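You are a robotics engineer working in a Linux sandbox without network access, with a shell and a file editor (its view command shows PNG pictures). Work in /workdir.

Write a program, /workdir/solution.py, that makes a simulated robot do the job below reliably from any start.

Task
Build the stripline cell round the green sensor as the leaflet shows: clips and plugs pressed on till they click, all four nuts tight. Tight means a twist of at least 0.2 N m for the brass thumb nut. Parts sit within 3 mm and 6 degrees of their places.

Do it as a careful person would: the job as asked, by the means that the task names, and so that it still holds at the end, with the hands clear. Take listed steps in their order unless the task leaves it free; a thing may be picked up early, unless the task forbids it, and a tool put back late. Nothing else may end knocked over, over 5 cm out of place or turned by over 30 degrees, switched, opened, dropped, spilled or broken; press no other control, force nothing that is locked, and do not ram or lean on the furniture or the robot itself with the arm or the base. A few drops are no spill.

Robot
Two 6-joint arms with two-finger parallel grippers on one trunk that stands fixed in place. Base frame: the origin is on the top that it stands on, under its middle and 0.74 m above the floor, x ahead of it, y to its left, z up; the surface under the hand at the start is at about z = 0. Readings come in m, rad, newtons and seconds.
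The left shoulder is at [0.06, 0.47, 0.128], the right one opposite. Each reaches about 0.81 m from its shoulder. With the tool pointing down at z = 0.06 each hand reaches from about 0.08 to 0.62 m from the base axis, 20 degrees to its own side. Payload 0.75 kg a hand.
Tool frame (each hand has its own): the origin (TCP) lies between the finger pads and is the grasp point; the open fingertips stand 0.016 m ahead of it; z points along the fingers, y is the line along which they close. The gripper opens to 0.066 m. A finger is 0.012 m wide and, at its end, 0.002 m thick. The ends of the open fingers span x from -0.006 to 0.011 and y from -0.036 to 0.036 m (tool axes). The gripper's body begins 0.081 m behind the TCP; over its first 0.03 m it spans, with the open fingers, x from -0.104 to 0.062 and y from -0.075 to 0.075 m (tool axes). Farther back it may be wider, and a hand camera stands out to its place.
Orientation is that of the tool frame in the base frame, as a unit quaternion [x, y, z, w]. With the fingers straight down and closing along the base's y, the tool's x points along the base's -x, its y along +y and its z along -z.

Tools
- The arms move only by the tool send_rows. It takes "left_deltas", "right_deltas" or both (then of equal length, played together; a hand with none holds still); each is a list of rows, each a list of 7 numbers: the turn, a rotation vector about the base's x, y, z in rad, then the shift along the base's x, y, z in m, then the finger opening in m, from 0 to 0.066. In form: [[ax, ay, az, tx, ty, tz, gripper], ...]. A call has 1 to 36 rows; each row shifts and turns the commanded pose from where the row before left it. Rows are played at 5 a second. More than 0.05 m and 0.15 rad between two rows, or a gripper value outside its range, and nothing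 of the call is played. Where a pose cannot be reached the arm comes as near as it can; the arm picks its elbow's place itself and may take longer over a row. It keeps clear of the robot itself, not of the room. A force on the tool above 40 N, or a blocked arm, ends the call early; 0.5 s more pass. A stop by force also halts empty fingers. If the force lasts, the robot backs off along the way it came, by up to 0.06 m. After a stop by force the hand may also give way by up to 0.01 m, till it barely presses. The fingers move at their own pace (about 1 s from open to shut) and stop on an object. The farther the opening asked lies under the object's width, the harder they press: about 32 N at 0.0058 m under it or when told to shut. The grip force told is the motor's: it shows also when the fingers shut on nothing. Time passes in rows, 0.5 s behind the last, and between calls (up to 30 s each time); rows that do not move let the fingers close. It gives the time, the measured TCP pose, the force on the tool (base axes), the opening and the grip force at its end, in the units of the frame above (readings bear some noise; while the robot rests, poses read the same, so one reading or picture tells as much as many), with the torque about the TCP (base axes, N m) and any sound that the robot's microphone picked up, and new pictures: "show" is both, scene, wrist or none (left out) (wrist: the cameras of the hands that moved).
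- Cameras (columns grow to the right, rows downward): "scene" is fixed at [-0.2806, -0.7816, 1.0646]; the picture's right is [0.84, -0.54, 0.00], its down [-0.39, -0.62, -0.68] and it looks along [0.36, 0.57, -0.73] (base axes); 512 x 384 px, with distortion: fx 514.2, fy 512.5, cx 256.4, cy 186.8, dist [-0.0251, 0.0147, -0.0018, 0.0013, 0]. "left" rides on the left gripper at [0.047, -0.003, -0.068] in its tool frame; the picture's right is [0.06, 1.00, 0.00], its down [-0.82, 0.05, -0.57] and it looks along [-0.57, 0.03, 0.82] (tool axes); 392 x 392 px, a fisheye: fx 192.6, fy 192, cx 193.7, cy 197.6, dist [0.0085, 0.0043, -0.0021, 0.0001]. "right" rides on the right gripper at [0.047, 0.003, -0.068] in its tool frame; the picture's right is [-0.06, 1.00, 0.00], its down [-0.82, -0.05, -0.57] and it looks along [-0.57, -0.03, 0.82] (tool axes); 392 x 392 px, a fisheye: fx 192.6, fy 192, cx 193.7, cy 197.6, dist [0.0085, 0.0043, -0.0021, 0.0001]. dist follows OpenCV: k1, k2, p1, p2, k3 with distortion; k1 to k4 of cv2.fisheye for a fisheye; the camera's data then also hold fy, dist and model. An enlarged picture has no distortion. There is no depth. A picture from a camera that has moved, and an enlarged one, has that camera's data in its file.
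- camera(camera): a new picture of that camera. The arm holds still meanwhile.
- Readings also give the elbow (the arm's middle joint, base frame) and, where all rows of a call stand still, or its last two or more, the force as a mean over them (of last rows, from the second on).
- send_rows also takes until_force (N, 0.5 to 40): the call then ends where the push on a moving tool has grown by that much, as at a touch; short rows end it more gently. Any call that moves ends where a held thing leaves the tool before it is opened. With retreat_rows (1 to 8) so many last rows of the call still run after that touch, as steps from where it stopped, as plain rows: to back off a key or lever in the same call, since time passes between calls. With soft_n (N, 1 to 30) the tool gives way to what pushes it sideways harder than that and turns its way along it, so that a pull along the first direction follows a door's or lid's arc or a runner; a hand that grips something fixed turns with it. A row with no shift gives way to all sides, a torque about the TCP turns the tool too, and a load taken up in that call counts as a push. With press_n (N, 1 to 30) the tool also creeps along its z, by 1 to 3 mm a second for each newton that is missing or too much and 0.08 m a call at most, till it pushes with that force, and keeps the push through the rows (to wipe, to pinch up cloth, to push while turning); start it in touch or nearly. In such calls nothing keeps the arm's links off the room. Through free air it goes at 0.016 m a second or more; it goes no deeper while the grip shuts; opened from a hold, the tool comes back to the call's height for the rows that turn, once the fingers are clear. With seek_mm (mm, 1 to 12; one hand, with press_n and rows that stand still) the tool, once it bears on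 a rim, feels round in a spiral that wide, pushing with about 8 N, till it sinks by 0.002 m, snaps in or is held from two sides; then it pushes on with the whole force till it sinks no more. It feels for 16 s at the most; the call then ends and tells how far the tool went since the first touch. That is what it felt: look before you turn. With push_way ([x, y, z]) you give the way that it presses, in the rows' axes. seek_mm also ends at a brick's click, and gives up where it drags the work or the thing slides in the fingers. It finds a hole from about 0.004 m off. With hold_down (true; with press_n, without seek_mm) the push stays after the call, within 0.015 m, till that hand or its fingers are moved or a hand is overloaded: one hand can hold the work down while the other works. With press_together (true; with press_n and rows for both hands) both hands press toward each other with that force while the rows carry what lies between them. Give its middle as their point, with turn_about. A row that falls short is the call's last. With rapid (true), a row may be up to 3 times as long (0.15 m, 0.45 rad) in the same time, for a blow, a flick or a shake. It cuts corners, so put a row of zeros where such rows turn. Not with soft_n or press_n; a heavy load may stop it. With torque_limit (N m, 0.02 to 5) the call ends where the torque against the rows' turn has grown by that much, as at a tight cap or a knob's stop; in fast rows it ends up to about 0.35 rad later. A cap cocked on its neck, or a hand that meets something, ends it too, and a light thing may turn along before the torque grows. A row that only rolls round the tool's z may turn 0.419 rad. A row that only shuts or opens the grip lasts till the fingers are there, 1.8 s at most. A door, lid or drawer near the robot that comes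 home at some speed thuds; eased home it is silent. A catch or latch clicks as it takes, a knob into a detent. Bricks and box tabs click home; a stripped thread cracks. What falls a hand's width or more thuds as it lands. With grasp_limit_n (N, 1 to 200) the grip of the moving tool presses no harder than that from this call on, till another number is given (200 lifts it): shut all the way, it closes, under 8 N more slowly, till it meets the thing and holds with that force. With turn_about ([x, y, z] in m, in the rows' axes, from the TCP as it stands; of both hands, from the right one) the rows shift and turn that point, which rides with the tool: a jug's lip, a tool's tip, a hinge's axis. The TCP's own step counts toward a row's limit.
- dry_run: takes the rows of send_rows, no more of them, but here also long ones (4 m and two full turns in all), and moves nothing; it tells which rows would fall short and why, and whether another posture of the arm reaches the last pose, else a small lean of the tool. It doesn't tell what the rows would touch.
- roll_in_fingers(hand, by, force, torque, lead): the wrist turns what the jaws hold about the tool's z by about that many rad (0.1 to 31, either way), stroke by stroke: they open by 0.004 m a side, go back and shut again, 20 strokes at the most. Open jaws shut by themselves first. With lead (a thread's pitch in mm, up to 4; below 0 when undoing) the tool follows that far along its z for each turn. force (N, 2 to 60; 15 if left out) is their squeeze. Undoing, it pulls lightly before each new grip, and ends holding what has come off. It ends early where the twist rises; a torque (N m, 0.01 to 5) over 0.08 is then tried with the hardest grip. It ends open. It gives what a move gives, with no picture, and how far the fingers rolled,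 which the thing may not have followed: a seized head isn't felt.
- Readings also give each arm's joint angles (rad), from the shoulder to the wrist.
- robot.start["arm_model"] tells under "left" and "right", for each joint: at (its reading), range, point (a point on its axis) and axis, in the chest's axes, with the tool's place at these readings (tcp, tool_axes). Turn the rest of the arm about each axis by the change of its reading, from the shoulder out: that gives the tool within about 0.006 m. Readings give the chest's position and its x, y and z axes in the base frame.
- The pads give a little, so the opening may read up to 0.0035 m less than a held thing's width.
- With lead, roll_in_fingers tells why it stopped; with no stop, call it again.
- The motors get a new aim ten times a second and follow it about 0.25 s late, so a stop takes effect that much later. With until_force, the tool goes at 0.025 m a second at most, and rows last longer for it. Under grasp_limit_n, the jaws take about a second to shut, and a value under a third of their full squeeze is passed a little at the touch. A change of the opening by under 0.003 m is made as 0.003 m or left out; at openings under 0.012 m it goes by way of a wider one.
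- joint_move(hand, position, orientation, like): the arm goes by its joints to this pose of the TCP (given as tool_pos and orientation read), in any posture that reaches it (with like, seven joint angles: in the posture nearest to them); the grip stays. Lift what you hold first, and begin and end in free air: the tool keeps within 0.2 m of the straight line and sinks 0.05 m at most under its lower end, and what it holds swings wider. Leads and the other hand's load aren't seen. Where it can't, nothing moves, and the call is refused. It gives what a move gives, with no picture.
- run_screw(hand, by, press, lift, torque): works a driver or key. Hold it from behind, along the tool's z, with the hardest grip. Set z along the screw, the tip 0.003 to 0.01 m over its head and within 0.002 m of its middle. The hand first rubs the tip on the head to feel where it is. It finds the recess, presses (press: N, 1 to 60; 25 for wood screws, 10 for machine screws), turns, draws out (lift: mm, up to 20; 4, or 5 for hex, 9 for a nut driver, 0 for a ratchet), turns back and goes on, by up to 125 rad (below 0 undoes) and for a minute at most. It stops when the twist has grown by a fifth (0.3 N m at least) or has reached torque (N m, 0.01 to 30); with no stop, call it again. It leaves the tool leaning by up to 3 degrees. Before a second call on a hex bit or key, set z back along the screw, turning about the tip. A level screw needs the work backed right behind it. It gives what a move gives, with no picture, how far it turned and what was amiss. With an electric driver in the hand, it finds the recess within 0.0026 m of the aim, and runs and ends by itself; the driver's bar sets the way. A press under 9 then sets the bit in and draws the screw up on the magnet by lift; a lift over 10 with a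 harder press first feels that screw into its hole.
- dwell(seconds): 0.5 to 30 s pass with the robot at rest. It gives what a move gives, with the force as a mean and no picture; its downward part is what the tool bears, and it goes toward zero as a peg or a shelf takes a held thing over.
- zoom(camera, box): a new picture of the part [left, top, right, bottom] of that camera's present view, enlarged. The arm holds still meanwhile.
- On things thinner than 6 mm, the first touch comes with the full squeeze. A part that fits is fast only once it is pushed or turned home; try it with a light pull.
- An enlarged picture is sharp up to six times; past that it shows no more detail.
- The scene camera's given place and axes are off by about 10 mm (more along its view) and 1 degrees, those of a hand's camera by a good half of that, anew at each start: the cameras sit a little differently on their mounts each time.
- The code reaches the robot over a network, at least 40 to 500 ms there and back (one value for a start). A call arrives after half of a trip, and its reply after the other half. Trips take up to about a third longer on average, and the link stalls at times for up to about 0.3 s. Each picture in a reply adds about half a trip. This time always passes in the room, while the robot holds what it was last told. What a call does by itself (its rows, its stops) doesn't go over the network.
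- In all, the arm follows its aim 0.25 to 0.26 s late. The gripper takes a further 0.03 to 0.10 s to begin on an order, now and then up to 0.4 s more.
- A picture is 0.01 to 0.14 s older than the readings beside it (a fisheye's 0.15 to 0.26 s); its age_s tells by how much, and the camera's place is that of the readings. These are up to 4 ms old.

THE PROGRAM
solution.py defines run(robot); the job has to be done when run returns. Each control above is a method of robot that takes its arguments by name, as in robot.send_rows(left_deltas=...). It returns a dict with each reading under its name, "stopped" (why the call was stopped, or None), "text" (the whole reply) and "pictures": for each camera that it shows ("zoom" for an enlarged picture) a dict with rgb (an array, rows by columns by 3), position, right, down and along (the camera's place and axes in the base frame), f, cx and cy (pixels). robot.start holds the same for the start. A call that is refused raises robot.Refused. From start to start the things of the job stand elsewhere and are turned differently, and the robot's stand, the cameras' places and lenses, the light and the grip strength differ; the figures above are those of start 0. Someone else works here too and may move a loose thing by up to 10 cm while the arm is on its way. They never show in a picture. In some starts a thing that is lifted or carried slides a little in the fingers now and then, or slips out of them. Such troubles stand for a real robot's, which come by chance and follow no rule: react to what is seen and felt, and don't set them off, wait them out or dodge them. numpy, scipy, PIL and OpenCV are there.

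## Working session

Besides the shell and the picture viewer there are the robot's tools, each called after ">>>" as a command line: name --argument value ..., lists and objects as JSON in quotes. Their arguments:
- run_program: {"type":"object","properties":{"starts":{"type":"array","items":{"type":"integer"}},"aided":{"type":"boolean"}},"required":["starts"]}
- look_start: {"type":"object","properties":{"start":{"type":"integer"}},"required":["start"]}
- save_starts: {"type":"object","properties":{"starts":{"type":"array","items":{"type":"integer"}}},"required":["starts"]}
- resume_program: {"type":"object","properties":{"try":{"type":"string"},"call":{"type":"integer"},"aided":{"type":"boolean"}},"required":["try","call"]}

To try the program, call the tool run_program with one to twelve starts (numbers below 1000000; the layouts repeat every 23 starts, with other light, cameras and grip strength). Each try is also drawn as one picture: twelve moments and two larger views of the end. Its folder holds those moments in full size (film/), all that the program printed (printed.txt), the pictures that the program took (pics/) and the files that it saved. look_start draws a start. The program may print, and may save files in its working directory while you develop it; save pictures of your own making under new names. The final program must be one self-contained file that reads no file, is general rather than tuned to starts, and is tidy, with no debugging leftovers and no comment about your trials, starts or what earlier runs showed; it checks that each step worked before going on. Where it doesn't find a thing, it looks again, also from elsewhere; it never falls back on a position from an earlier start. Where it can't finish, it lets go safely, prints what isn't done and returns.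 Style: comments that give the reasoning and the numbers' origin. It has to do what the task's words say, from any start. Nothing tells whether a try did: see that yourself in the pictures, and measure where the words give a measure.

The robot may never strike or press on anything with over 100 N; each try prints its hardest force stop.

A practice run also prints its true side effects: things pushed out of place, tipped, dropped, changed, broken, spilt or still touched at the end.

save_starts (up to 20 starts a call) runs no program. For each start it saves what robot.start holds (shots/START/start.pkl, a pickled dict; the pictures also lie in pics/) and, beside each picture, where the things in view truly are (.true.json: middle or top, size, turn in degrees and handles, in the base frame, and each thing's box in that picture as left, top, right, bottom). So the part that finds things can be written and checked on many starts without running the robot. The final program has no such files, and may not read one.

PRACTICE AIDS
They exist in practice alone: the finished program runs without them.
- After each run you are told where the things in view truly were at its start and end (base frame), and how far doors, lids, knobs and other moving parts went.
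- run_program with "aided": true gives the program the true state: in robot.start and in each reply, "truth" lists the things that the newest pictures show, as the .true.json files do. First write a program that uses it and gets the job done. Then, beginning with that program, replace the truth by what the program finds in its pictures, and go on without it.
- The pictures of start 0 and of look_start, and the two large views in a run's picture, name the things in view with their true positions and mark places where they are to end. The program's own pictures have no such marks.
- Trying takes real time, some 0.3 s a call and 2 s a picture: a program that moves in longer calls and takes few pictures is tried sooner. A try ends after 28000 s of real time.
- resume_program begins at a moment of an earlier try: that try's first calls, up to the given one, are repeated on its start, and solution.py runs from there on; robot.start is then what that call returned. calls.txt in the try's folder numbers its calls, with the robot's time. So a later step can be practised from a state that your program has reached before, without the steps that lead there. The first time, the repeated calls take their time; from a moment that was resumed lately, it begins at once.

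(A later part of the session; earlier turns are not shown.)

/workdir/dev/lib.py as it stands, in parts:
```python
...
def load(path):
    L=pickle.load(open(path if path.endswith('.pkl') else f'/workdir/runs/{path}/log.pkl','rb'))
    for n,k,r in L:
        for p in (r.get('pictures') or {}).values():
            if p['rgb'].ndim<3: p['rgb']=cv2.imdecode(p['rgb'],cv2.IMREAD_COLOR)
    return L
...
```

```bash
cd /workdir && cat src/60_arm.py src/65_calib.py src/70_find.py
```

```text
# ---------------------------------------------------------------------------------------------
# Moving an arm and looking with it

OPEN = 0.066
CHEST = np.array([0, 0, 0.128])


def pointing(yaw, lean=np.zeros(3)):
    """Tool axes with the fingers down, turned about the vertical, then by the rotation vector `lean`."""
    return turn(lean) @ about(Z, yaw) @ about(Y, np.pi)


class Arm:
    # Friction lets each joint rest this far to either side of its command (measured by small reversals).
    PLAY = np.array([4, 10, 8, 3, 2, 4]) * 0.001

    def __init__(self, robot, side):
        self.robot, self.side = robot, side
        self.sign = 1 if side == "left" else -1
        self.chain = Chain(robot.start["arm_model"][side], CHEST)
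        self.bent = Bent(self.chain)
        self.trim = frame()                              # what the last look found the model to be off by, here
        self.lag = np.zeros(6)                           # command minus joint angle
        self.grip = OPEN
        self.held = None                                 # the part in the fingers, with its pose in the tool frame
        self.note(robot.start)
        first = Picture(robot.start["pictures"][side])
        self.mount = fit_mount(first, inverse(self.chain.pose(self.q)) @ first.told, self.width)
        hue = first.hue[first.shows(first.grid)]         # most of what is both blue and lit is the bench top
        self.table_hue = np.median(hue[(hue[:, 1] - hue[:, 0] > 0.25) & (hue[:, 2] > 3.9)], 0)

    def note(self, reply):
        def read(name):
            return reply[f"{self.side}_{name}"]
        self.q = self.chain.angles_read(read("joint angles"), read("tool_pos"), read("orientation"))
        self.width, self.force = read("gripper_width"), np.array(read("wrist_force"))
        return reply

    @property
    def pose(self):
        return self.trim @ self.bent.pose(self.q)

    def solve(self, T):
        return self.bent.solve(inverse(self.trim) @ T)

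    def room(self, q):
        """How far a posture is from what the arm can't or mustn't do (rad; below 0: beyond)."""
        room = self.chain.room(q)
        if self.side == "left":
            # A shelf stands just beside this arm's foot. When the upper arm, 0.3 m long and 0.04 m thick,
            # leans back, it has to stay over that foot.
            outward = (0.02 - 0.3 * np.sin(q[..., 1])) * np.sin(q[..., 0])
            room = np.minimum(room, (0.065 - outward) / 0.1)
        return room

    def link_points(self, q):
        """Points along the middle of the forearm and the wrist."""
        elbow, wrist, tool = self.chain.links(q)
        palm = tool[..., :3, 3] - 0.14 * tool[..., :3, 2]
        return np.stack([elbow + s * (wrist - elbow) for s in np.linspace(0, 1, 9)] + [(wrist + palm) / 2, palm], -2)

    def send(self, rows, **options):
        rows = [[*map(float, np.r_[row[3:], row[:3]]), float(self.grip)] for row in rows]
        return self.note(self.robot.send_rows(**{f"{self.side}_deltas": rows}, **options))

    def follow(self, path, rest=1, touching=False, **options):
        """Pass through these joint angles, a row for each, and take up the play of each joint that turns back.

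        In free air, a joint that ends farther than its play from the command only shows an error of the model.
        When `touching` something, that distance is pressure, and the next move has to give it back.
        """
        lag, ahead, commands = np.clip(self.lag, -self.PLAY, self.PLAY), self.q, [self.q + self.lag]
        for q in path:
            moves = np.abs(q - ahead) > 0.0006           # about the readings' own error
            lag = np.where(moves, self.PLAY * np.sign(q - ahead), lag)
            ahead = np.where(moves, q, ahead)
            commands.append(q + lag)
        poses = self.chain.pose(np.array(commands))
        rows = list(gap(poses[1:], poses[:-1])) + [np.zeros(6)] * rest
        for i in range(0, len(rows), 36):
            reply = self.send(rows[i:i + 36], **options)
            if reply["stopped"]:                         # the robot then takes its measured pose for the command
                self.lag = np.zeros(6)
                return reply
        self.lag = commands[-1] - self.q
        if not touching:
            self.lag = np.clip(self.lag, -self.PLAY, self.PLAY)
        return reply

    def line(self, T, step=0.02, **options):
        """Go straight to T, by `step` a row."""
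        start = self.pose
        way = gap(T, start)
        n = int(np.ceil(max(norm(way[:3]) / step, norm(way[3:]) / 0.1, 1)))
        return self.follow(self.solve(nudged(start, np.outer(np.arange(1, n + 1) / n, way))), **options)

    def set_grip(self, opening):
        self.grip = opening
        return self.send([np.zeros(6)])

    def joint_path(self, corners):
        """Joint angles along straight stretches between the corners, in rows of 35 mm and 0.11 rad at most."""
        path = []
        for a, b in zip(corners, corners[1:]):
            fine = np.linspace(a, b, 9)
            poses = self.chain.pose(fine)
            steps = gap(poses[1:], poses[:-1])
            n = 8 * max(norm(steps[:, :3], axis=1).max() / 0.035, norm(steps[:, 3:], axis=1).max() / 0.11)
            path += list(np.linspace(a, b, int(n) + 2)[1:])

    def look(self):
        return View(self.robot.camera(camera=self.side)["pictures"][self.side], self)

    def zoom(self, view, points):
        """An enlarged picture of the region round these points."""
        uv = view.project(points)
        middle = (uv.min(0) + uv.max(0)) / 2
        half = np.clip(0.5 * np.ptp(uv, axis=0).max() + 4, 33, 120)   # more than six times shows nothing new
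        middle = np.clip(middle, half, view.size - half)
        region = [int(round(v)) for v in np.r_[middle - half, middle + half]]
        return View(self.robot.zoom(camera=self.side, box=region)["pictures"]["zoom"], self)

    def gaze(self, target, distance, R):
        """The tool pose with axes R that has the target well in view, above the fingers in the picture."""
        eye = target - distance * (R @ unit([-0.15, 0, 1]))
        return frame(R, eye - R @ self.mount[:3, 3])


# ---------------------------------------------------------------------------------------------
# Calibration: the camera against the fingers, and the arm against the base plate

# Edges of a finger that always stand against the bench (mm, tool axes, y from the pad): its tip, the back
# of its pad and its outer front. Each has the number of samples and the side on which the finger lies.
FINGER_EDGES = [((4.9, 0, 16), (0.5, 0, 16), 5, 1), ((-3.2, 0.5, 10.7), (-25.5, 6.7, -50), 20, 1),
                ((8.8, 2.3, 14.5), (16.6, 19.8, -25), 16, -1)]


def fit_mount(picture, told, width):
    """The camera's true pose in the tool frame, from where the open fingers lie in its picture."""
    points, along, sides = [], [], []
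    for s in (1, -1):
        for a, b, n, side in FINGER_EDGES:
            points += list((np.linspace(a, b, n) * MM + Y * width / 2) * [1, s, 1])
            along += [unit(np.subtract(b, a)) * [1, s, 1]] * n
            sides += [s * side] * n
    points, along, sides = np.array(points), np.array(along), np.array(sides)
    grey = picture.soft.mean(2)

    def outline(step):
        into = inverse(nudged(told, step))
        uv = picture.pixel(apply(into, points))
        tangent = unit(picture.pixel(apply(into, points + 1e-4 * along)) - uv)
        return uv, tangent[:, ::-1] * [-1, 1] * sides[:, None]

    def profiles(step, offsets):
        uv, normal = outline(step)
        return picture.sample(grey, uv[:, None] + offsets[:, None] * normal[:, None])

    # The mount may be 11 mm off, many pixels, so it is first sought on a grid.
    grid = np.mgrid[-12:12.1:1.5, -9:9.1:1.5, -15:15.1:3].reshape(3, -1).T * MM
    step = max((np.r_[shift, 0, 0, 0] for shift in grid),
               key=lambda s: np.clip(np.diff(profiles(s, np.array([-2.5, 2.5]))), -2, 2).sum())
    prior = certainty([5 * MM] * 3, [0.005] * 3)
    for reach in (8, 6, 4, 3, 2, 2):
        offsets = np.arange(-reach - 2, reach + 2.1, 0.5)
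        levels = profiles(step, offsets)
        rise = np.gradient(levels, axis=1)
        best = 4 + (rise[:, 4:-4] * (levels[:, :-8] < 9)).argmax(1)   # 9: the root of a black finger's level
        before, peak, after = (rise[np.arange(len(best)), best + k] for k in (-1, 0, 1))
        found = offsets[best] + 0.25 * np.clip((before - after) / np.minimum(before - 2 * peak + after, -1e-9), -2, 2)
        uv, normal = outline(step)
        _, J = derivative(lambda s: np.sum(outline(s)[0] * normal, 1), step)
        weight = ((peak > 0.15) & picture.shows(uv, 5)) / (1 + (found / (0.2 * reach)) ** 2) / 0.5
        step = step + np.linalg.solve(prior + J.T @ (J * weight[:, None]), J.T @ (weight * found) - prior @ step)
    return nudged(told, step)


def fit_camera(views, targets, others, sigmas, reach):
    """Move views taken from one place to where the targets' edges fit; gives the information on it and their trust."""
    prior, guess = certainty([sigmas[0]] * 3, [sigmas[1]] * 3), views[0].camera
    finest = max(view.f[0] for view in views)
    for spreads in narrowing(reach):
        traces = [Trace(view, targets, others, 2 * spreads[0] * view.f[0] / finest + 1) for view in views]
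        step, info, trust = solve_edges(traces, [-trace.jacobian(views[0].eye) for trace in traces], prior,
                                        gap(views[0].camera, guess), spreads)
        for view in views:
            view.tool = nudged(view.camera, step) @ inverse(view.mount)
    return info - prior, trust.sum() / (len(trust) + 10)


def rings(view, colour):
    """Pixels of what may be the ring round a jack: spots of its colour with grey plate on all sides."""
    seen = ~view.covered([])
    count, labels, stats, _ = cv2.connectedComponentsWithStats(np.uint8(seen & (view.odds[..., MATERIALS.index(colour)] > 0.5)))
    spots = []
    for i in np.flatnonzero((stats[:, cv2.CC_STAT_AREA] > 20) & (stats[:, cv2.CC_STAT_AREA] < 3000)):
        blob = np.uint8(labels == i)
        around = seen & (cv2.dilate(blob, np.ones((9, 9))) > cv2.dilate(blob, np.ones((5, 5))))
        if around.any() and view.odds[around, GREY].mean() > 0.5:
            spots.append(stats[i, :2] + (stats[i, 2:4] - 1) / 2)
    return spots


def sight_plate(view, plate):
    """The camera's pose as seen from the plate, with its information; None unless the plate fits well."""
    tools = [view.tool]
    for pair in itertools.product(rings(view, "red"), rings(view, "blue")):
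        # The rings' known distance gives the camera's height, and their places its shift and turn.
        red, blue = view.on_level(np.array(pair), PLATE_TOP)
        scale = 2 * JACK_Y * MM / norm(blue - red)
        if 0.8 < scale < 1.25:
            seen = frame(about(Z, np.arctan2(red[0] - blue[0], blue[1] - red[1])),
                         view.eye + scale * ((red + blue) / 2 - view.eye))
            tools.append(plate.pose @ inverse(seen) @ view.tool)
    best, best_trust = None, 0.55
    for tool in tools[::-1]:
        trial = copy.copy(view)
        trial.tool = tool
        info, trust = fit_camera([trial], [plate], [], (0.02, 0.1), 8)
        if trust > best_trust:
            best, best_trust = (trial.camera, info), trust
        if trust > 0.68:
            break
    return best


class Calibration:
    """All sightings of the plate so far, and the arms' errors and the plate's pose that explain them best."""
    SCATTER = np.diag(np.r_[[0.3 * MM] * 3, [0.0015] * 3] ** 2)      # what the arm model leaves unexplained

    def __init__(self, arms, plate):
        self.arms, self.plate, self.sightings = arms, plate, {arm: [] for arm in arms}

    def add(self, arm, q, camera, info):
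        spread = np.linalg.inv(info + certainty([0.05] * 3, [0.3] * 3)) + self.SCATTER
        self.sightings[arm].append((q, inverse(self.plate.pose) @ camera, np.linalg.cholesky(np.linalg.inv(spread)).T))

    def solve(self, free_plate=False):
        n = len(Bent.SIGMAS)
        x = np.concatenate([self.plate.at[:2], [yaw_of(self.plate.pose)]] + [arm.bent.errors for arm in self.arms])
        prior = certainty([1.0 if free_plate else 1e-7] * 3, *[Bent.SIGMAS] * len(self.arms))
        mean = np.r_[x[:3], np.zeros(len(x) - 3)]
        for _ in range(4 if free_plate else 1):
            info, pull = prior.copy(), prior @ (mean - x)
            for k, arm in enumerate(self.arms):
                if not self.sightings[arm]:
                    continue
                q, seen, whiten = map(np.array, zip(*self.sightings[arm]))

                def misses(v):
                    miss = gap(Bent(arm.chain, v[3:]).pose(q) @ arm.mount, flat(v[0], v[1], PLATE_TOP, v[2]) @ seen)
                    return (whiten @ miss[..., None])[..., 0]
                own = np.r_[0:3, 3 + k * n:3 + (k + 1) * n]
                miss, J = derivative(misses, x[own])
                # A view that is far off the others (over 4 sigma in all) counts for less.
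                weight = 1 / np.maximum(1, norm(miss, axis=1) / 4) if not free_plate or _ > 1 else np.ones(len(miss))
                info[np.ix_(own, own)] += np.einsum("v,vij,vik->jk", weight, J, J)
                pull[own] -= np.einsum("v,vij,vi->j", weight, J, miss)
                arm.misses = norm(miss, axis=1)
            x = x + np.linalg.solve(info, pull)
        self.plate.pose = flat(x[0], x[1], PLATE_TOP, x[2])
        for k, arm in enumerate(self.arms):
            arm.bent = Bent(arm.chain, x[3 + k * n:3 + (k + 1) * n])


# ---------------------------------------------------------------------------------------------
# Finding the parts

class Part(Body):
    def __init__(self, kind, pose):
        super().__init__(kind.solids, pose)
        self.kind, self.trust = kind, 0.0

    @property
    def bottom(self):
        return self.corners[:, 2].min()

    @property
    def rest(self):
        """The nearest of the ways in which it can lie."""
        return min(self.kind.rests, key=lambda R: abs(R[2, 2] - self.pose[2, 2]))

    def levelled(self):
        """The same, turned about its middle to lie just as it would on a level top."""
        R = swing(self.pose[:3, :3] @ self.rest[2], Z) @ self.pose[:3, :3]
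        if self.kind.round and self.rest is LYING:
            R = about(Z, np.arctan2(self.pose[1, 2], self.pose[0, 2])) @ LYING
        elif self.kind.round:
            R = self.rest
        return self.moved(frame(R, self.middle - R @ self.own_middle))

    def set_on(self, point):
        """The same, with its middle over this point and its bottom at that height."""
        return self.moved(shifted(self.pose, np.r_[point[:2] - self.middle[:2], point[2] - self.bottom]))


def postures(kind):
    """The part in each way that it can lie, turned in steps of 15 degrees where that changes its look."""
    for rest in kind.rests:
        period = 15 if kind.round and rest is not LYING else 360 if INVERTED is kind.rests[-1] else 180
        for yaw in range(0, period, 15):
            yield Part(kind, frame(about(Z, yaw * DEG) @ rest))


def guesses(view, kind, where, unknown, supports):
    """Places in the mask `where` at which the picture has this kind's outline and colours: (score, part), best first."""
    window = max(3, int(0.5 * kind.width * view.f[0] / view.eye[2]))
    seeds = view.grid[where & (cv2.blur(view.odds[..., kind.colour] * ~unknown, (window, window)) > 0.4)]
    size = 12 * int(view.f[0] / 96)                      # within a tile of 7 degrees, a part looks much the same
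    tiles, found = seeds // size, []
    for tile in np.unique(tiles, axis=0):
        pixels = seeds[(tiles == tile).all(1)]
        centre = pixels.mean(0)
        ray = view.sight(centre)
        (depth,), (ground,), _ = cast(supports, view.eye, ray[None])
        level = view.eye[2] + depth * ray[2] if np.isfinite(depth) else 12 * MM if kind.large else 4 * MM
        for part in postures(kind):
            height = level + part.middle[2] - part.bottom
            part = part.set_on(np.r_[view.on_level(centre, height)[:2], level])
            margin = max(1.5, 0.18 * np.ptp(part.own_corners[:, 0]) * view.scale(part.middle))
            tried = pixels[(pixels % max(1, int(margin / 2)) == 0).all(1)]
            if len(tried):
                scores = slide(view, part, tried - centre, margin, unknown, ground)
                spot = view.on_level(tried[scores.argmax()], height)
                found.append((scores.max(), part.set_on(np.r_[spot[:2], level])))
    return sorted(found, key=lambda guess: -guess[0])


def settle(views, part, others, reach):
    """The resting part where it fits the views best; its `trust` tells how well edges and colours agree."""
    tilt = 1.5 * DEG if part.kind.round else 4 * DEG     # the large parts may lie half on something
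    prior = certainty([max(reach, 3 * MM)] * 2, 4 * MM, tilt, tilt, 15 * DEG)
    part, _, trust = fit_body(views, part, others, prior, reach, part.levelled().pose)
    colour, part.shown = colour_match(views[-1], part, others)
    part.trust = trust * colour
    return part


def identify(view, guess, others, supports):
    """From an enlarged view: the part that the guess points to, in the way of lying that fits best."""
    kind = guess.kind
    near = norm(view.grid - view.project(guess.middle), axis=-1) < 0.6 * guess.radius * view.scale(guess.middle)
    found = guesses(view, kind, near, view.covered([body for body in others if body not in supports]), supports)
    fits = []
    for score, part in found:
        fresh = all(part.pose[:3, 2] @ other.pose[:3, 2] < 0.8 for other in fits)
        if fresh and score > max(0.35, 0.75 * found[0][0]) and len(fits) < 5:
            fits.append(settle([view], part, others, 0.12 * np.ptp(part.own_corners[:, 0])))
    return max(fits, key=lambda part: part.trust + 0.02 * (part.rest is UPRIGHT), default=None)


def find_leaflet(views, plate):
    """The middle of the leaflet's lower edge, somewhere behind the plate; None unless its blank border shows."""
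    along, across = np.linspace(0.03, 0.27, 9), np.linspace(-0.17, 0.17, 11)
    inner = np.array([(0.004, y, 0) for y in across] + [(x, s * 0.206, 0) for x in along for s in SIGNS])
    outer = np.array([(-0.008, y, 0) for y in across] + [(x, s * 0.218, 0) for x in along for s in SIGNS])
    masks = [view.covered([plate]) for view in views]

    def scores(places):
        poses = np.array([flat(x, y, 0, yaw) @ LEAFLET_LEAN for x, y, yaw in places])
        total = 0
        for view, mask in zip(views, masks):
            a, b = view.project(apply(poses, inner)), view.project(apply(poses, outer))
            bright = view.at(view.hue, a)[..., 2] - view.table_hue[2] > 0.15
            total += (boundary(view, a, b, GREY) * bright * ~view.at(mask, a) * ~view.at(mask, b)).sum(1)
        return total
    place = np.r_[plate.at[:2] + [0.3, 0], yaw_of(plate.pose)]
    for xs, ys, yaws in ((0.12, 0, 10), (0, 0.12, 0), (0.012, 0.012, 4)):
        steps = [np.arange(-reach, reach + 1e-9, step) for reach, step in ((xs, 0.004), (ys, 0.004), (yaws * DEG, 2 * DEG))]
        places = place + np.array(list(itertools.product(*steps)))
        fits = scores(places)
        place = places[fits.argmax()]
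    return flat(place[0], place[1], 0, place[2]) if fits.max() > len(inner) else None
```

```bash
cd /workdir && cat src/75_bench.py src/80_plan.py src/85_job.py; cat dev/mk.py dev/head.py dev/s1.py
```

```text
# ---------------------------------------------------------------------------------------------
# What stands where

class Relief:
    """The height of everything over the bench, on a grid. Whatever clears it can also come straight down there."""
    CELL, CORNER, SHAPE = 2 * MM, np.array([-0.25, -0.65]), (560, 650)

    def __init__(self, heights, bodies):
        self.heights, self.widened = heights.astype(np.float32), {}
        eye = 1000 * Z                                   # so far up that its rays are as good as parallel
        for body in bodies:
            (i0, j0), (i1, j1) = (self.cells(bound(body.corners, 0)) for bound in (np.min, np.max))
            rays = unit(self.points(np.mgrid[i0:i1 + 1, j0:j1 + 1].transpose(1, 2, 0)) - eye)
            patch = self.heights[i0:i1 + 1, j0:j1 + 1]
            np.maximum(patch, eye[2] + cast([body], eye, rays)[0] * rays[..., 2], out=patch)

    @classmethod
    def cells(cls, points):
        return np.clip(np.rint((points[..., :2] - cls.CORNER) / cls.CELL), 0, np.subtract(cls.SHAPE, 1)).astype(int)

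    @classmethod
    def points(cls, cells):
        return np.concatenate([cls.CORNER + cls.CELL * cells, np.zeros_like(cells[..., :1])], -1)

    def top(self, points, margin=0.0):
        """The greatest height within `margin` of each point."""
        n = int(round(margin / self.CELL))
        if n not in self.widened:
            self.widened[n] = cv2.dilate(self.heights, cv2.getStructuringElement(cv2.MORPH_ELLIPSE, (2 * n + 1,) * 2))
        i, j = np.moveaxis(self.cells(points), -1, 0)
        return self.widened[n][i, j]

    def clears(self, points, aside, above):
        return (points[..., 2] > self.top(points, aside) + above).all(-1)


class Bench:
    """The plate, the parts that are known, and the trays and rests that they lie on and between."""
    # Trays and rests are of wood and 12 mm high at most; nothing else that is no part is as high as 28 mm.
    WOOD_HEIGHT, OTHER_HEIGHT = 12 * MM, 28 * MM

    def __init__(self, plate):
        self.plate, self.easel, self.pegs = plate, [], []
        self.loose, self.built = [], []
        self.floor = np.full(np.array(Relief.SHAPE) // 2, np.inf)
        self.cached = None

    def set_easel(self, foot):
        self.easel, self.cached = [Body(EASEL, foot), Body(WALL, foot)], None

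    def bodies(self, but=()):
        every = [self.plate] + STAND + self.easel + self.pegs + self.built + self.loose
        return [body for body in every if body not in but]

    def supports(self):
        """The tops that a part could have fallen on."""
        return [self.plate] + [part for part in self.built + self.loose if part.kind.large]

    def missing(self, kind):
        return len(kind.seats) - sum(part.kind is kind for part in self.loose + self.built)

    def replace(self, old, new):
        self.loose = [part for part in self.loose if part is not old] + ([new] if new else [])

    def map_floor(self, view):
        """Where any view shows the bench top, nothing stands on it; where it shows wood, nothing high does."""
        points = Relief.points(2 * np.indices(self.floor.shape).transpose(1, 2, 0) + 0.5)
        near = norm(points - view.eye, axis=-1) < min(0.45, 1.8 * view.eye[2])
        uv = view.project(points[near])
        odds = view.at(view.odds, uv)
        height = np.where(odds[:, TABLE] > 0.5, 0, np.where(odds[:, WOOD] > 0.3, self.WOOD_HEIGHT, self.OTHER_HEIGHT))
        hidden = view.at(view.covered(self.bodies(), 2), uv) | ~view.shows(uv)
        self.floor[near] = np.minimum(self.floor[near], np.where(hidden, np.inf, height))
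        self.cached = None

    def relief(self, but=()):
        if self.cached is None:
            # Thin lines are only shadows and blur. What was never seen is taken to be like the nearest that was.
            unseen = np.isinf(self.floor)
            floor = np.where(unseen, 0, self.floor)
            floor = np.maximum(ndimage.grey_opening(floor, 4), ndimage.grey_opening(np.minimum(floor, self.WOOD_HEIGHT), 2))
            floor = floor[tuple(ndimage.distance_transform_edt(unseen, return_distances=False, return_indices=True))]
            self.cached = Relief(np.kron(floor, np.ones((2, 2))), [self.plate] + STAND + self.easel).heights
        return Relief(self.cached, [body for body in self.pegs + self.built + self.loose if body not in but])

    def search(self, view, zoom, kinds, least=0.5):
        """Look for those of these kinds that are missing. `zoom` gives an enlarged view round some points."""
        spots = view.on_level(view.grid, 0.02)
        near = (norm(spots - view.eye, axis=-1) < min(0.45, 1.8 * view.eye[2])) & (spots[..., 0] > -0.16)
        near &= np.abs(spots[..., 1]) < 0.55
        # Large parts first: their edges look like small ones, as a pillar's top looks like an insulator.
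        for kind in sorted(kinds, key=lambda kind: -np.ptp(kind.solids[0].corners)):
            if not self.missing(kind):
                continue
            unknown, tried = view.covered(self.bodies(), 1), []
            for score, guess in guesses(view, kind, near & ~unknown, unknown, []):
                if score < least or not self.missing(kind) or len(tried) >= 10:
                    break
                if any(norm(guess.middle[:2] - spot[:2]) < 0.6 * guess.radius for spot in tried) or self.taken(guess):
                    continue
                tried.append(guess.middle)
                part = settle([view], guess, self.bodies(), 0.15 * np.ptp(guess.own_corners[:, 0]))
                if not kind.large and part.trust > 0.4 * least:
                    part = identify(zoom(view, part.middle + 1.6 * part.radius * AROUND), part, self.bodies(), [])
                if part and part.trust > 0.5 and part.shown > (0.4 if kind.large else 0.7) and not self.taken(part):
                    self.loose.append(part)

    def taken(self, part):
        """Whether a known part already stands there."""
        return any(norm(part.middle - other.middle) < 0.4 * (part.kind.width + other.kind.width)
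                   for other in self.loose + self.built)


# ---------------------------------------------------------------------------------------------
# Choosing grips and ways

PAD = np.array([3, 0, 11]) * MM                          # where the pads, which toe in, bear on a part
SPINS = frame(about(Z, np.arange(24) * 15 * DEG))
HALF_TURNS = SPINS[::12]
STEEPEST = 56 * DEG                                      # farther from upright, the hand's cameras meet the bench


def lean_of(T):
    return np.arccos(np.clip(-T[..., 2, 2], -1, 1))


def grip_on(kind, tilt):
    """The tool's pose in the part's frame: closing across it, and tilted about that line from above its top."""
    across = about(Z, 0 if kind.round else np.pi / 2)
    pad = PAD * [kind is not NUT, 1, 1]                  # a nut is turned about the tool's own axis
    return frame(across @ about(Y, np.pi + tilt), Z * kind.hold) @ frame(p=-pad)


def opening_for(kind):
    return kind.width + 10 * MM


def pose_costs(arm, poses, relief, opening, rise):
    """How awkward each tool pose is, coming down from `rise` above it (inf: it can't be done)."""
    q = arm.bent.solve(np.stack([poses, shifted(poses, Z * rise)]))
    room = arm.room(q).min(0)
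    costs = np.full(len(poses), np.inf)
    chosen = np.flatnonzero((room > 0) & (lean_of(poses) < STEEPEST))
    chosen = chosen[relief.clears(arm.link_points(q[0, chosen]), 0.05, 0.04)]
    slim, bulky = (apply(poses[chosen], points) for points in hand_points(opening))
    for aside, penalty in ((2, 2.0), (4, 0.8), (8, 0.25), (14, 0)):
        clear = relief.clears(slim, aside * MM, 1 * MM) & relief.clears(bulky, (aside + 6) * MM, (4 + aside) * MM)
        chosen, slim, bulky = chosen[clear], slim[clear], bulky[clear]
        costs[chosen] = penalty
    return costs + 1.5 * lean_of(poses) ** 2 + 1.5 * np.maximum(0.25 - room, 0) + 0.04 * np.abs(q[0, :, 5] - q[0, :, 0])


class Plan:
    """An arm takes the part, spun about its own axis by `spin`, with the tool at `grip`, and brings it to `goal`."""

    def __init__(self, cost, arm, part, spin, grip, goal):
        self.cost, self.arm, self.part, self.spin, self.grip, self.goal = cost, arm, part, spin, grip, goal

    @property
    def pick(self):
        return (self.part.levelled() if self.part.kind.round else self.part).pose @ self.spin @ self.grip


def ways_to_take(arms, part, relief):
    """For each arm and tilt of the grip, the best way to take the part, as plans without a goal."""
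    kind, ways = part.kind, []
    if kind.round:
        part = part.levelled()
    spins = SPINS if kind.round and part.rest is not LYING else HALF_TURNS
    for tilt in (np.arange(-140, 141, 10) if kind.round else np.arange(-30, 31, 10)) * DEG:
        poses = part.pose @ spins @ grip_on(kind, tilt)
        if lean_of(poses).min() > STEEPEST:
            continue
        if kind is not STRIP:                            # only the strip, on its rest, can be reached round
            lowest = apply(poses, FINGER[0][:3])[..., 2].min(1)
            poses = shifted(poses, np.outer(np.maximum(part.bottom + 2.2 * MM - lowest, 0), Z))
        for arm in arms:
            costs = pose_costs(arm, poses, relief, opening_for(kind), 0.05)
            best = costs.argmin()
            if np.isfinite(costs[best]):
                ways.append(Plan(costs[best], arm, part, spins[best], inverse(part.pose @ spins[best]) @ poses[best], None))
    return sorted(ways, key=lambda way: way.cost)


def best_plan(ways, goals, relief, rise):
    """The best of these ways that also brings the part to one of the goals, or None."""
    best = None
    for way in ways:
        if best and way.cost > best.cost:
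            break
        costs = way.cost + pose_costs(way.arm, goals @ way.grip, relief, opening_for(way.part.kind), rise)
        if costs.min() < (best.cost if best else np.inf):
            best = Plan(costs.min(), way.arm, way.part, way.spin, way.grip, goals[costs.argmin()])
    return best


def route(arm, goal, relief, load):
    """Joint angles that lead to the tool pose `goal`: straight up, across and straight down. None if there are none."""
    points = np.vstack([*hand_points(max(arm.grip, arm.width)), load])
    points = points[np.unique(points // 0.008, axis=0, return_index=True)[1]]

    def clear(q, margin):
        return (arm.room(q) > -0.1) & relief.clears(apply(arm.bent.pose(q), points), margin, margin) \
            & relief.clears(arm.link_points(q), 0.04 + margin, 0.03 + margin)

    def ladder(T):
        q = arm.solve(shifted(T, np.outer(np.arange(12) * 0.02, Z)))
        return q[:1 + np.cumprod(arm.room(q[1:]) > 0).sum()]

    def detours(a, b):
        yield []
        middle = (a + b) / 2
        for radius, height in ((0.35, 0.2), (0.45, 0.2), (0.3, 0.26), (0.22, 0.18)):
            spot = arm.chain.shoulder * [1, 1, 0] + about(Z, middle[0] * arm.chain.senses[0]) @ [radius, 0, height]
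            yield [np.r_[arm.solve(frame(pointing(0), spot))[:5], middle[5]]]

    up, down = ladder(arm.pose), ladder(goal)
    for margin in (0.024, 0.014, 0.008):
        free_up, free_down = (np.flatnonzero(clear(steps, margin)) for steps in (up, down))
        paths = []
        for higher in range(0, 9, 2) if len(free_up) and len(free_down) else ():
            i, j = (free[min(higher, len(free) - 1)] for free in (free_up, free_down))
            paths += [(i, j, arm.joint_path([up[i], *via, down[j]])) for via in detours(up[i], down[j])]
        for i, j, across in sorted(paths, key=lambda path: path[0] + path[1] + len(path[2])):
            if clear(np.linspace(np.vstack([up[i], across[:-1]]), across, 3)[1:].reshape(-1, 6), margin).all():
                # The arm cuts corners, so it waits a row at each.
                return np.vstack([up[1:i + 1], up[i:i + 1][:i], across, down[:j + 1][::-1][:j and None]])
    return None


# ---------------------------------------------------------------------------------------------
# The job

class Trouble(Exception):
    """A step went wrong in a way that a new look and a new try may put right."""


class Worker:
    """Both arms at the bench: getting about and looking."""

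    def __init__(self, robot):
        self.robot = robot
        self.arms = [Arm(robot, side) for side in ("left", "right")]
        self.plate = Body(PLATE, flat(0.25, 0, PLATE_TOP))      # straight ahead, until it has been seen
        self.calibration = Calibration(self.arms, self.plate)
        self.bench = Bench(self.plate)
        self.parked = set()

    def travel(self, arm, goal, but=(), rest=1):
        """Bring the tool to `goal` through free air, with the other arm out of the way."""
        for other in self.arms:
            if other is not arm:
                self.park(other)
        self.parked.discard(arm)
        self.go(arm, goal, but, rest)

    def go(self, arm, goal, but=(), rest=1):
        load = apply(arm.held.pose, arm.held.kind.points) if arm.held else np.zeros((0, 3))
        arm.trim = frame()
        path = route(arm, goal, self.bench.relief(but), load)
        if path is None:
            raise Trouble(f"no free way for the {arm.side} arm")
        stopped = arm.follow(path, rest)["stopped"]
        if stopped:
            raise Trouble(f"the {arm.side} arm stopped on its way: {stopped}")

    def park(self, arm):
        if arm not in self.parked:
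            self.go(arm, frame(pointing(0), [0.38, arm.sign * 0.44, 0.24]), rest=0)
            self.parked.add(arm)

    def look_from(self, arm, tool):
        """A view from this tool pose, or None if the arm can't get there."""
        if arm.room(arm.solve(tool)) < 0:
            return None
        self.travel(arm, tool)
        return arm.look()

    def calibrate(self, arm):
        """Learn the arm's errors, and the plate's place, from views of the plate in five unlike postures."""
        def sight(spot, distance, yaw, lean):
            axes = pointing(arm.sign * yaw * DEG, np.array([arm.sign * lean[0], lean[1], 0]) * DEG)
            view = self.look_from(arm, arm.gaze(apply(self.plate.pose, spot * [1, arm.sign, 1]), distance, axes))
            found = view and sight_plate(view, self.plate)
            if found:
                self.calibration.add(arm, view.q, *found)
                self.calibration.solve(free_plate=True)
                view.tool = found[0] @ inverse(view.mount)
                views.append((view, inverse(self.plate.pose) @ view.tool))
                self.bench.set_easel(self.plate.pose @ flat(0.29, 0, -PLATE_TOP))
            return found
        views = []
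        if not any(sight(np.array([x, y, 0]), 0.28, 0, (0, 0)) for y in (0.03, 0.1, -0.04) for x in (0, -0.08, 0.08)):
            raise Trouble("the base plate is nowhere to be seen")
        for y, yaw, lean in ((0.02, -50, (-20, 0)), (0.03, 60, (-10, 15)), (0.05, 0, (-10, -25)), (0.05, -110, (0, 0))):
            sight(np.array([0, y, 0]), 0.22, yaw, lean)
        return views

    def get_bearings(self):
        """Find the plate, the easel and the large parts."""
        views = []
        for view, tool in [pair for arm in self.arms[::-1] for pair in self.calibrate(arm)]:
            view.tool = self.plate.pose @ tool
            views.append(view)
        foot = find_leaflet(views, self.plate)
        if foot is None:
            raise Trouble("the easel is not to be seen, so it could not be kept clear of")
        self.bench.set_easel(foot)
        for view in views:
            self.bench.search(view, None, [ROOF, STRIP])
        return views

    def survey(self, arm, kinds):
        """Look over this arm's half of the bench, from near the easel to behind the arm's foot."""
        front = self.bench.easel[0].at[0]
        for x, y, z, lean in ((front - 0.19, 0.22, 0.22, -15), (0.3, 0.22, 0.22, 0), (0.16, 0.19, 0.2, 20)):
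            view = self.look_from(arm, frame(pointing(0, Y * lean * DEG), [x, arm.sign * y, z]))
            if view:
                self.bench.search(view, arm.zoom, kinds)
                yield view
import glob,sys
src=''.join(open(f).read() for f in sorted(glob.glob('/workdir/src/*.py')))
if len(sys.argv)>1:
    src+=open('/workdir/dev/head.py').read()+''.join(open(f'/workdir/dev/{n}.py').read() for n in sys.argv[1:])
open('/workdir/solution.py','w').write(src); compile(src,'s','exec'); print(len(src.splitlines()),'lines')

# ---- dev harness
import pickle, time, sys, traceback, os
np.set_printoptions(precision=4,suppress=True,linewidth=170)
LOG=[]
def _pack(r):
    r=dict(r)
    if r.get('pictures'):
        r['pictures']={c:{**p,'rgb':cv2.imencode('.png',p['rgb'],[cv2.IMWRITE_PNG_COMPRESSION,1])[1]} for c,p in r['pictures'].items()}
    return r
class Rec:
    def __init__(s,robot):
        s.r=robot; s.start=robot.start; s.Refused=robot.Refused; LOG.append(('start',{},_pack(robot.start)))
    def __getattr__(s,n):
        def f(**k):
            t=time.time()
            try: r=getattr(s.r,n)(**k)
            except s.Refused as e:
                LOG.append((n,k,{'refused':str(e)})); raise
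            r['wall']=time.time()-t; LOG.append((n,k,_pack(r))); return r
        return f
def save_log(): pickle.dump(LOG,open('log.pkl','wb'))
def run(robot):
    R=Rec(robot); W=Worker(R); calls=[]
    _id=identify
    def ident(view,guess,others,sup):
        p=_id(view,guess,others,sup); calls.append((len(LOG)-1,view.tool,view.mount,view.table_hue,guess.kind.name,guess.pose,guess.trust,[(o.kind.name,o.pose) for o in others if isinstance(o,Part)],p and (p.pose,p.trust,p.shown))); return p
    globals()['identify']=ident; t=time.time()
    try:
        V=W.get_bearings(); t1=time.time()
        for a in W.arms: V+=list(W.survey(a,STEPS+[HOLDER]))
        print('t',round(t1-t),round(time.time()-t1),LOG[-2][2].get('t'),len(calls),[(k.name,W.bench.missing(k)) for k in STEPS+[HOLDER] if W.bench.missing(k)])
    finally:
        pickle.dump(dict(errors={a.side:a.bent.errors for a in W.arms},mount={a.side:a.mount for a in W.arms},plate=W.plate.pose,easel=W.bench.easel[0].pose,calls=calls,loose=[(p.kind.name,p.pose,p.trust) for p in W.bench.loose]),open('state.pkl','wb')); save_log()
```

```bash
cd /workdir && cat dev/lib.py dev/t11.py dev/t12.py dev/t9.py; ls runs; ls runs/012_start0 | head -20
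```

```text
import glob,pickle,sys,os
_src=''.join(open(f).read() for f in sorted(glob.glob('/workdir/src/*.py')))
open('/workdir/dev/_all.py','w').write(_src)
from _all import *
np.set_printoptions(precision=4,suppress=True,linewidth=170)
def views(path):
    L=pickle.load(open(path,'rb')); out=[]; last=None
    for n,k,r in L:
        if 'left_tool_pos' in r: last=r
        if n in('camera','zoom'):
            for c,p in r['pictures'].items(): out.append((k['camera'],n,p,last))
    return out
def draw(pic,tr,trust=None,s=3,im=None):
    if im is None: im=cv2.resize(pic.rgb,None,fx=s,fy=s,interpolation=cv2.INTER_CUBIC)
    for i,uv in enumerate(tr.uv):
        c=(255,255,0) if trust is None else ((0,255,0) if trust[i]>0.5 else (255,0,0))
        cv2.circle(im,tuple(np.round(((uv+0.5)*s-0.5)*16).astype(int)),16,c,-1,cv2.LINE_AA,4)
    return im
def mont(ims,out,cols):
    H=max(i.shape[0] for i in ims);W=max(i.shape[1] for i in ims); rows=(len(ims)+cols-1)//cols
    m=np.zeros((H*rows,W*cols,3),np.uint8)
    for k,i in enumerate(ims): m[k//cols*H:k//cols*H+i.shape[0],k%cols*W:k%cols*W+i.shape[1]]=i
    cv2.imwrite(out,m[:,:,::-1])
def load(path):
    L=pickle.load(open(path if path.endswith('.pkl') else f'/workdir/runs/{path}/log.pkl','rb'))
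    for n,k,r in L:
        for p in (r.get('pictures') or {}).values():
            if p['rgb'].ndim<3: p['rgb']=cv2.imdecode(p['rgb'],cv2.IMREAD_COLOR)
    return L
class Fake:
    def __init__(s,start): s.start=start
class Shot(View):
    def __init__(s,data,camera,tool=None,width=None):
        Picture.__init__(s,data); s.camera=camera; s.tool=tool; s.width=width; s.hidden=np.zeros(s.rgb.shape[:2],bool)
def state(run): return pickle.load(open(f'/workdir/runs/{run}/state.pkl','rb'))
def picof(L,i): return list(L[i][2]['pictures'].values())[0]
def big(rgb,s,gamma=1): return cv2.resize((255*(rgb/255.)**gamma).astype(np.uint8),None,fx=s,fy=s,interpolation=cv2.INTER_CUBIC)
def dots(im,uv,s,c=(255,255,0),r=1):
    for u in uv:
        if np.all(np.abs(u)<5000): cv2.circle(im,tuple(np.round(((u+0.5)*s-0.5)*16).astype(int)),int(16*r),c,-1,cv2.LINE_AA,4)
    return im
def seg(im,uv,s,c=(255,255,0)):
    cv2.polylines(im,[np.round(((np.clip(uv,-3000,3000)+0.5)*s-0.5)*16).astype(np.int32)],False,c,1,cv2.LINE_AA,4)
def label(im,t): cv2.putText(im,str(t),(3,14),0,0.5,(255,255,0),1); return im
class Shot(View):
    def __init__(s,data,tool,mount,width,table_hue):
        Picture.__init__(s,data); s.tool=tool; s.mount=mount; s.table_hue=table_hue; s.fingers=fingers(round(2*width/MM)/2)
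def outline(v,bodies,im,s,c=(255,255,0),others=None):
    for b in bodies: dots(im,Outline(v,[b],others,pitch=3).uv,s,c,0.8)
    return im
NAMES={'green sensor':SENSOR,'white insulator':INSULATOR,'copper strip':STRIP,'contact clip':CLIP,'pillar':PILLAR,'cell roof':ROOF,'brass thumb nut':NUT,'blue attenuator':BLUE_PLUG,'red load':RED_PLUG}
def truth(s):
    import json; T={}
    for f in glob.glob(f'/workdir/shots/{s}/pics/*.true.json'):
        for t in json.load(open(f))['things']: T[(t['name'],tuple(t['centre']))]=t
    return list(T.values())
KIND={k.name:k for k in STEPS+[HOLDER]}
def nearest_truth(T,name,mid): return min([norm(mid[:2]-t['centre'][:2]) for t in T if NAMES[t['name']].name==name]+[1])
from lib import *
for s in range(20):
    st=pickle.load(open(f'../shots/{s}/start.pkl','rb'))
    print(s,[ (np.round(st[h+'_tool_pos'],2).tolist(),np.round(st[h+'_joint angles'][:2],2).tolist()) for h in('left','right')]) if s in(2,5,7,8,9,12,15,18) else 0
ims=[]
for s in(0,1,6,11,13):
    run=f'012_start{s}'; L=load(run); S=state(run); T=truth(s); fp=0
    for i,tool,mount,th,name,gp,gt,oth,res in S['calls']:
        v=Shot(picof(L,i),tool,mount,0.066,th); g=Part(KIND[name],gp); p=Part(KIND[name],res[0]) if res else g
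        true=nearest_truth(T,name,p.middle)<0.015 or name in('red plug',)
        ok=bool(res) and res[1]>0.5 and res[2]>0.7
        if true!=ok and name!='holder' or (name=='holder' and res and res[1]>0.42):
            ims.append(label(outline(v,[p],big(v.rgb,0.55),0.55),f"{s}:{i} {name[:4]} {gt:.2f} "+(f"{res[1]:.2f} {res[2]:.1f}" if res else '')+('' if true else '!')))
        fp+=not true
    print(s,fp,len(S['calls']))
print(len(ims)); mont(ims[:60],'../tmp/a.png',10)
from lib import *
ims=[]
for s in(0,1,6,11,13):
    run=f'012_start{s}'; L=load(run); S=state(run); o=[]
    for i,(n,k,r) in enumerate(L):
        if n in('camera','zoom') and i in(3,5,7,20,22,24,30,40,60,64,65):
            p=Picture(picof(L,i)); g=p.soft[:,2:]-p.soft[:,:-2]; g=(g[:-2]+g[1:-1]+g[2:])/6; g=norm(g-0.5*g.mean(-1,keepdims=True),axis=-1)
            o.append(f"{n[0]}{k['camera'][0]}{np.median(g[60:200,100:300]):.3f}/{p.rgb.shape[0]}/f{p.f[0]:.0f}")
    print(s,*o)
for s,i in((0,91),(13,84),(1,65),(6,64)):
    run=f'012_start{s}'; L=load(run); S=state(run); c=[c for c in S['calls'] if c[0]==i][0]
    v=Shot(picof(L,i),c[1],c[2],0.066,c[3]); im=big(v.rgb,1.3)
    if c[4]=='holder': outline(v,[Part(HOLDER,c[8][0])],im,1.3); print(c[8][0][:3,3])
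    ims.append(im)
mont(ims,'../tmp/a.png',4)
from lib import *
import time
ims=[];fl=[]
for run in sys.argv[1:]:
    L=load(run); S=state(run); arms={h:Arm(Fake(L[0][2]),h) for h in('left','right')}; T=truth(run.split('start')[1])
    plate=Body(PLATE,shifted(S['plate'],Z*PLATE_TOP)); V=[]; t=time.time()
    for i,(n,k,r) in enumerate(L):
        if 'left_tool_pos' in r: last=r
        if n=='camera':
            a=arms[k['camera']]; a.note(last); a.bent=Bent(a.chain,S['errors'][a.side]); a.trim=frame(p=Z*0.003); V.append(View(picof(L,i),a))
    lf=find_leaflet(V[:-6],plate); print(run,plate.at[:2],yaw_of(plate.pose)/DEG,None if lf is None else (lf.at-plate.at,yaw_of(lf.pose)/DEG),time.time()-t)
    B=Bench(plate); B.add_easel(lf)
    for v in V: B.search(v,None,[ROOF,STRIP])
    print(round(time.time()-t,1),[(p.kind.name,p.middle.round(3),round(p.trust,2),round(np.arccos(p.pose[2,2])/DEG,1)) for p in B.loose],[(t_['centre'],t_['tilt']) for t_ in T if NAMES[t_['name']].large])
    for v in V[-6:]: B.search(v,lambda v,p:v,STEPS)
    print(round(time.time()-t,1),' '.join(f"{p.kind.name[:4]}{p.trust:.2f}/{min([norm(p.middle-t_['centre']) for t_ in T if NAMES[t_['name']] is p.kind]+[1])*1000:.0f}" for p in B.loose),[k.name for k in STEPS if B.missing(k)])
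    for v in V: B.map_floor(v)
    h=B.relief().heights; print(round(time.time()-t,1)); fl.append(cv2.applyColorMap(np.uint8(np.sqrt(np.clip(h/0.15,0,1))*255),cv2.COLORMAP_TURBO)[::-1,::-1,::-1])
    ims.append(outline(V[-3],[lf]+B.loose,big(V[-3].rgb,1.43),1.43))
mont(ims+fl,'../tmp/a.png',len(ims))
002_start1
003_start0
004_start1
005_start1
006_start1
006_start3
007_start1
008_start5
009_start5
010_start0
010_start13
010_start2
010_start6
011_start13
012_start0
012_start1
012_start11
012_start13
012_start5
012_start6
calls.txt
film
film.png
log.pkl
pics
printed.txt
solution.py
state.pkl
```

View /workdir/start0/pics/000_scene.png

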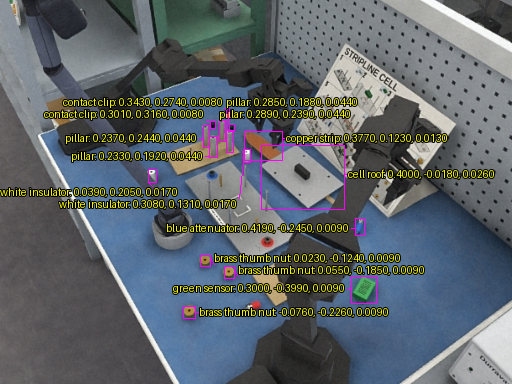

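```bash
cd /workdir && python -c "
import json
t=json.load(open('shots/1/pics/000_scene.true.json'))
print(t.keys())
for k in t:
    if k!='things': print(k,str(t[k])[:600])
for x in t['things'][:30]: print({k:v for k,v in x.items() if k!='box'})
" | cut -c1-330
```

```text
dict_keys(['time_s', 'things'])
time_s 0.0
{'name': 'pillar', 'centre': [0.386, 0.239, 0.044], 'size': [0.018, 0.017, 0.072], 'yaw': 175.0, 'tilt': 0, 'foot_top_z': [0.008, 0.08]}
{'name': 'pillar', 'centre': [0.382, 0.187, 0.044], 'size': [0.018, 0.017, 0.072], 'yaw': 175.0, 'tilt': 0, 'foot_top_z': [0.008, 0.08]}
{'name': 'pillar', 'centre': [0.334, 0.243, 0.044], 'size': [0.018, 0.017, 0.072], 'yaw': 175.0, 'tilt': 0, 'foot_top_z': [0.008, 0.08]}
{'name': 'pillar', 'centre': [0.33, 0.191, 0.044], 'size': [0.018, 0.017, 0.072], 'yaw': 175.0, 'tilt': 0, 'foot_top_z': [0.008, 0.08]}
{'name': 'white insulator', 'centre': [0.521, 0.109, 0.017], 'size': [0.02, 0.019, 0.034], 'yaw': 115.0, 'tilt': 0, 'foot_top_z': [0.0, 0.034]}
{'name': 'white insulator', 'centre': [0.342, 0.344, 0.017], 'size': [0.02, 0.019, 0.034], 'yaw': 37.0, 'tilt': 0, 'foot_top_z': [0.0, 0.034]}
{'name': 'green sensor', 'centre': [0.067, -0.294, 0.009], 'size': [0.056, 0.036, 0.018], 'yaw': -16.0, 'tilt': 0, 'foot_top_z': [0.0, 0.018]}
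{'name': 'copper strip', 'centre': [0.457, 0.115, 0.013], 'size': [0.2, 0.048, 0.002], 'yaw': -90.0, 'tilt': 0, 'foot_top_z': [0.012, 0.014]}
{'name': 'cell roof', 'centre': [0.469, -0.118, 0.026], 'size': [0.2, 0.14, 0.027], 'yaw': -87.0, 'tilt': 0, 'foot_top_z': [0.012, 0.039]}
{'name': 'brass thumb nut', 'centre': [0.412, -0.262, 0.009], 'size': [0.026, 0.025, 0.017], 'yaw': -84.0, 'tilt': 0, 'foot_top_z': [0.0, 0.017]}
{'name': 'brass thumb nut', 'centre': [0.347, -0.357, 0.009], 'size': [0.026, 0.025, 0.017], 'yaw': -26.0, 'tilt': 0, 'foot_top_z': [0.0, 0.017]}
{'name': 'brass thumb nut', 'centre': [0.227, -0.226, 0.017], 'size': [0.026, 0.025, 0.017], 'yaw': 180.0, 'tilt': 0, 'foot_top_z': [0.008, 0.025]}
{'name': 'brass thumb nut', 'centre': [0.479, -0.298, 0.009], 'size': [0.026, 0.025, 0.017], 'yaw': -114.0, 'tilt': 0, 'foot_top_z': [0.0, 0.017]}
{'name': 'contact clip', 'centre': [0.255, 0.304, 0.008], 'size': [0.016, 0.016, 0.015], 'yaw': 100.0, 'tilt': 0, 'foot_top_z': [0.0, 0.015]}
{'name': 'contact clip', 'centre': [0.167, 0.324, 0.008], 'size': [0.016, 0.016, 0.015], 'yaw': 15.0, 'tilt': 0, 'foot_top_z': [0.0, 0.015]}
{'name': 'blue attenuator', 'centre': [0.252, -0.276, 0.033], 'size': [0.019, 0.019, 0.049], 'yaw': 53.0, 'tilt': 0, 'foot_top_z': [0.008, 0.057]}
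```

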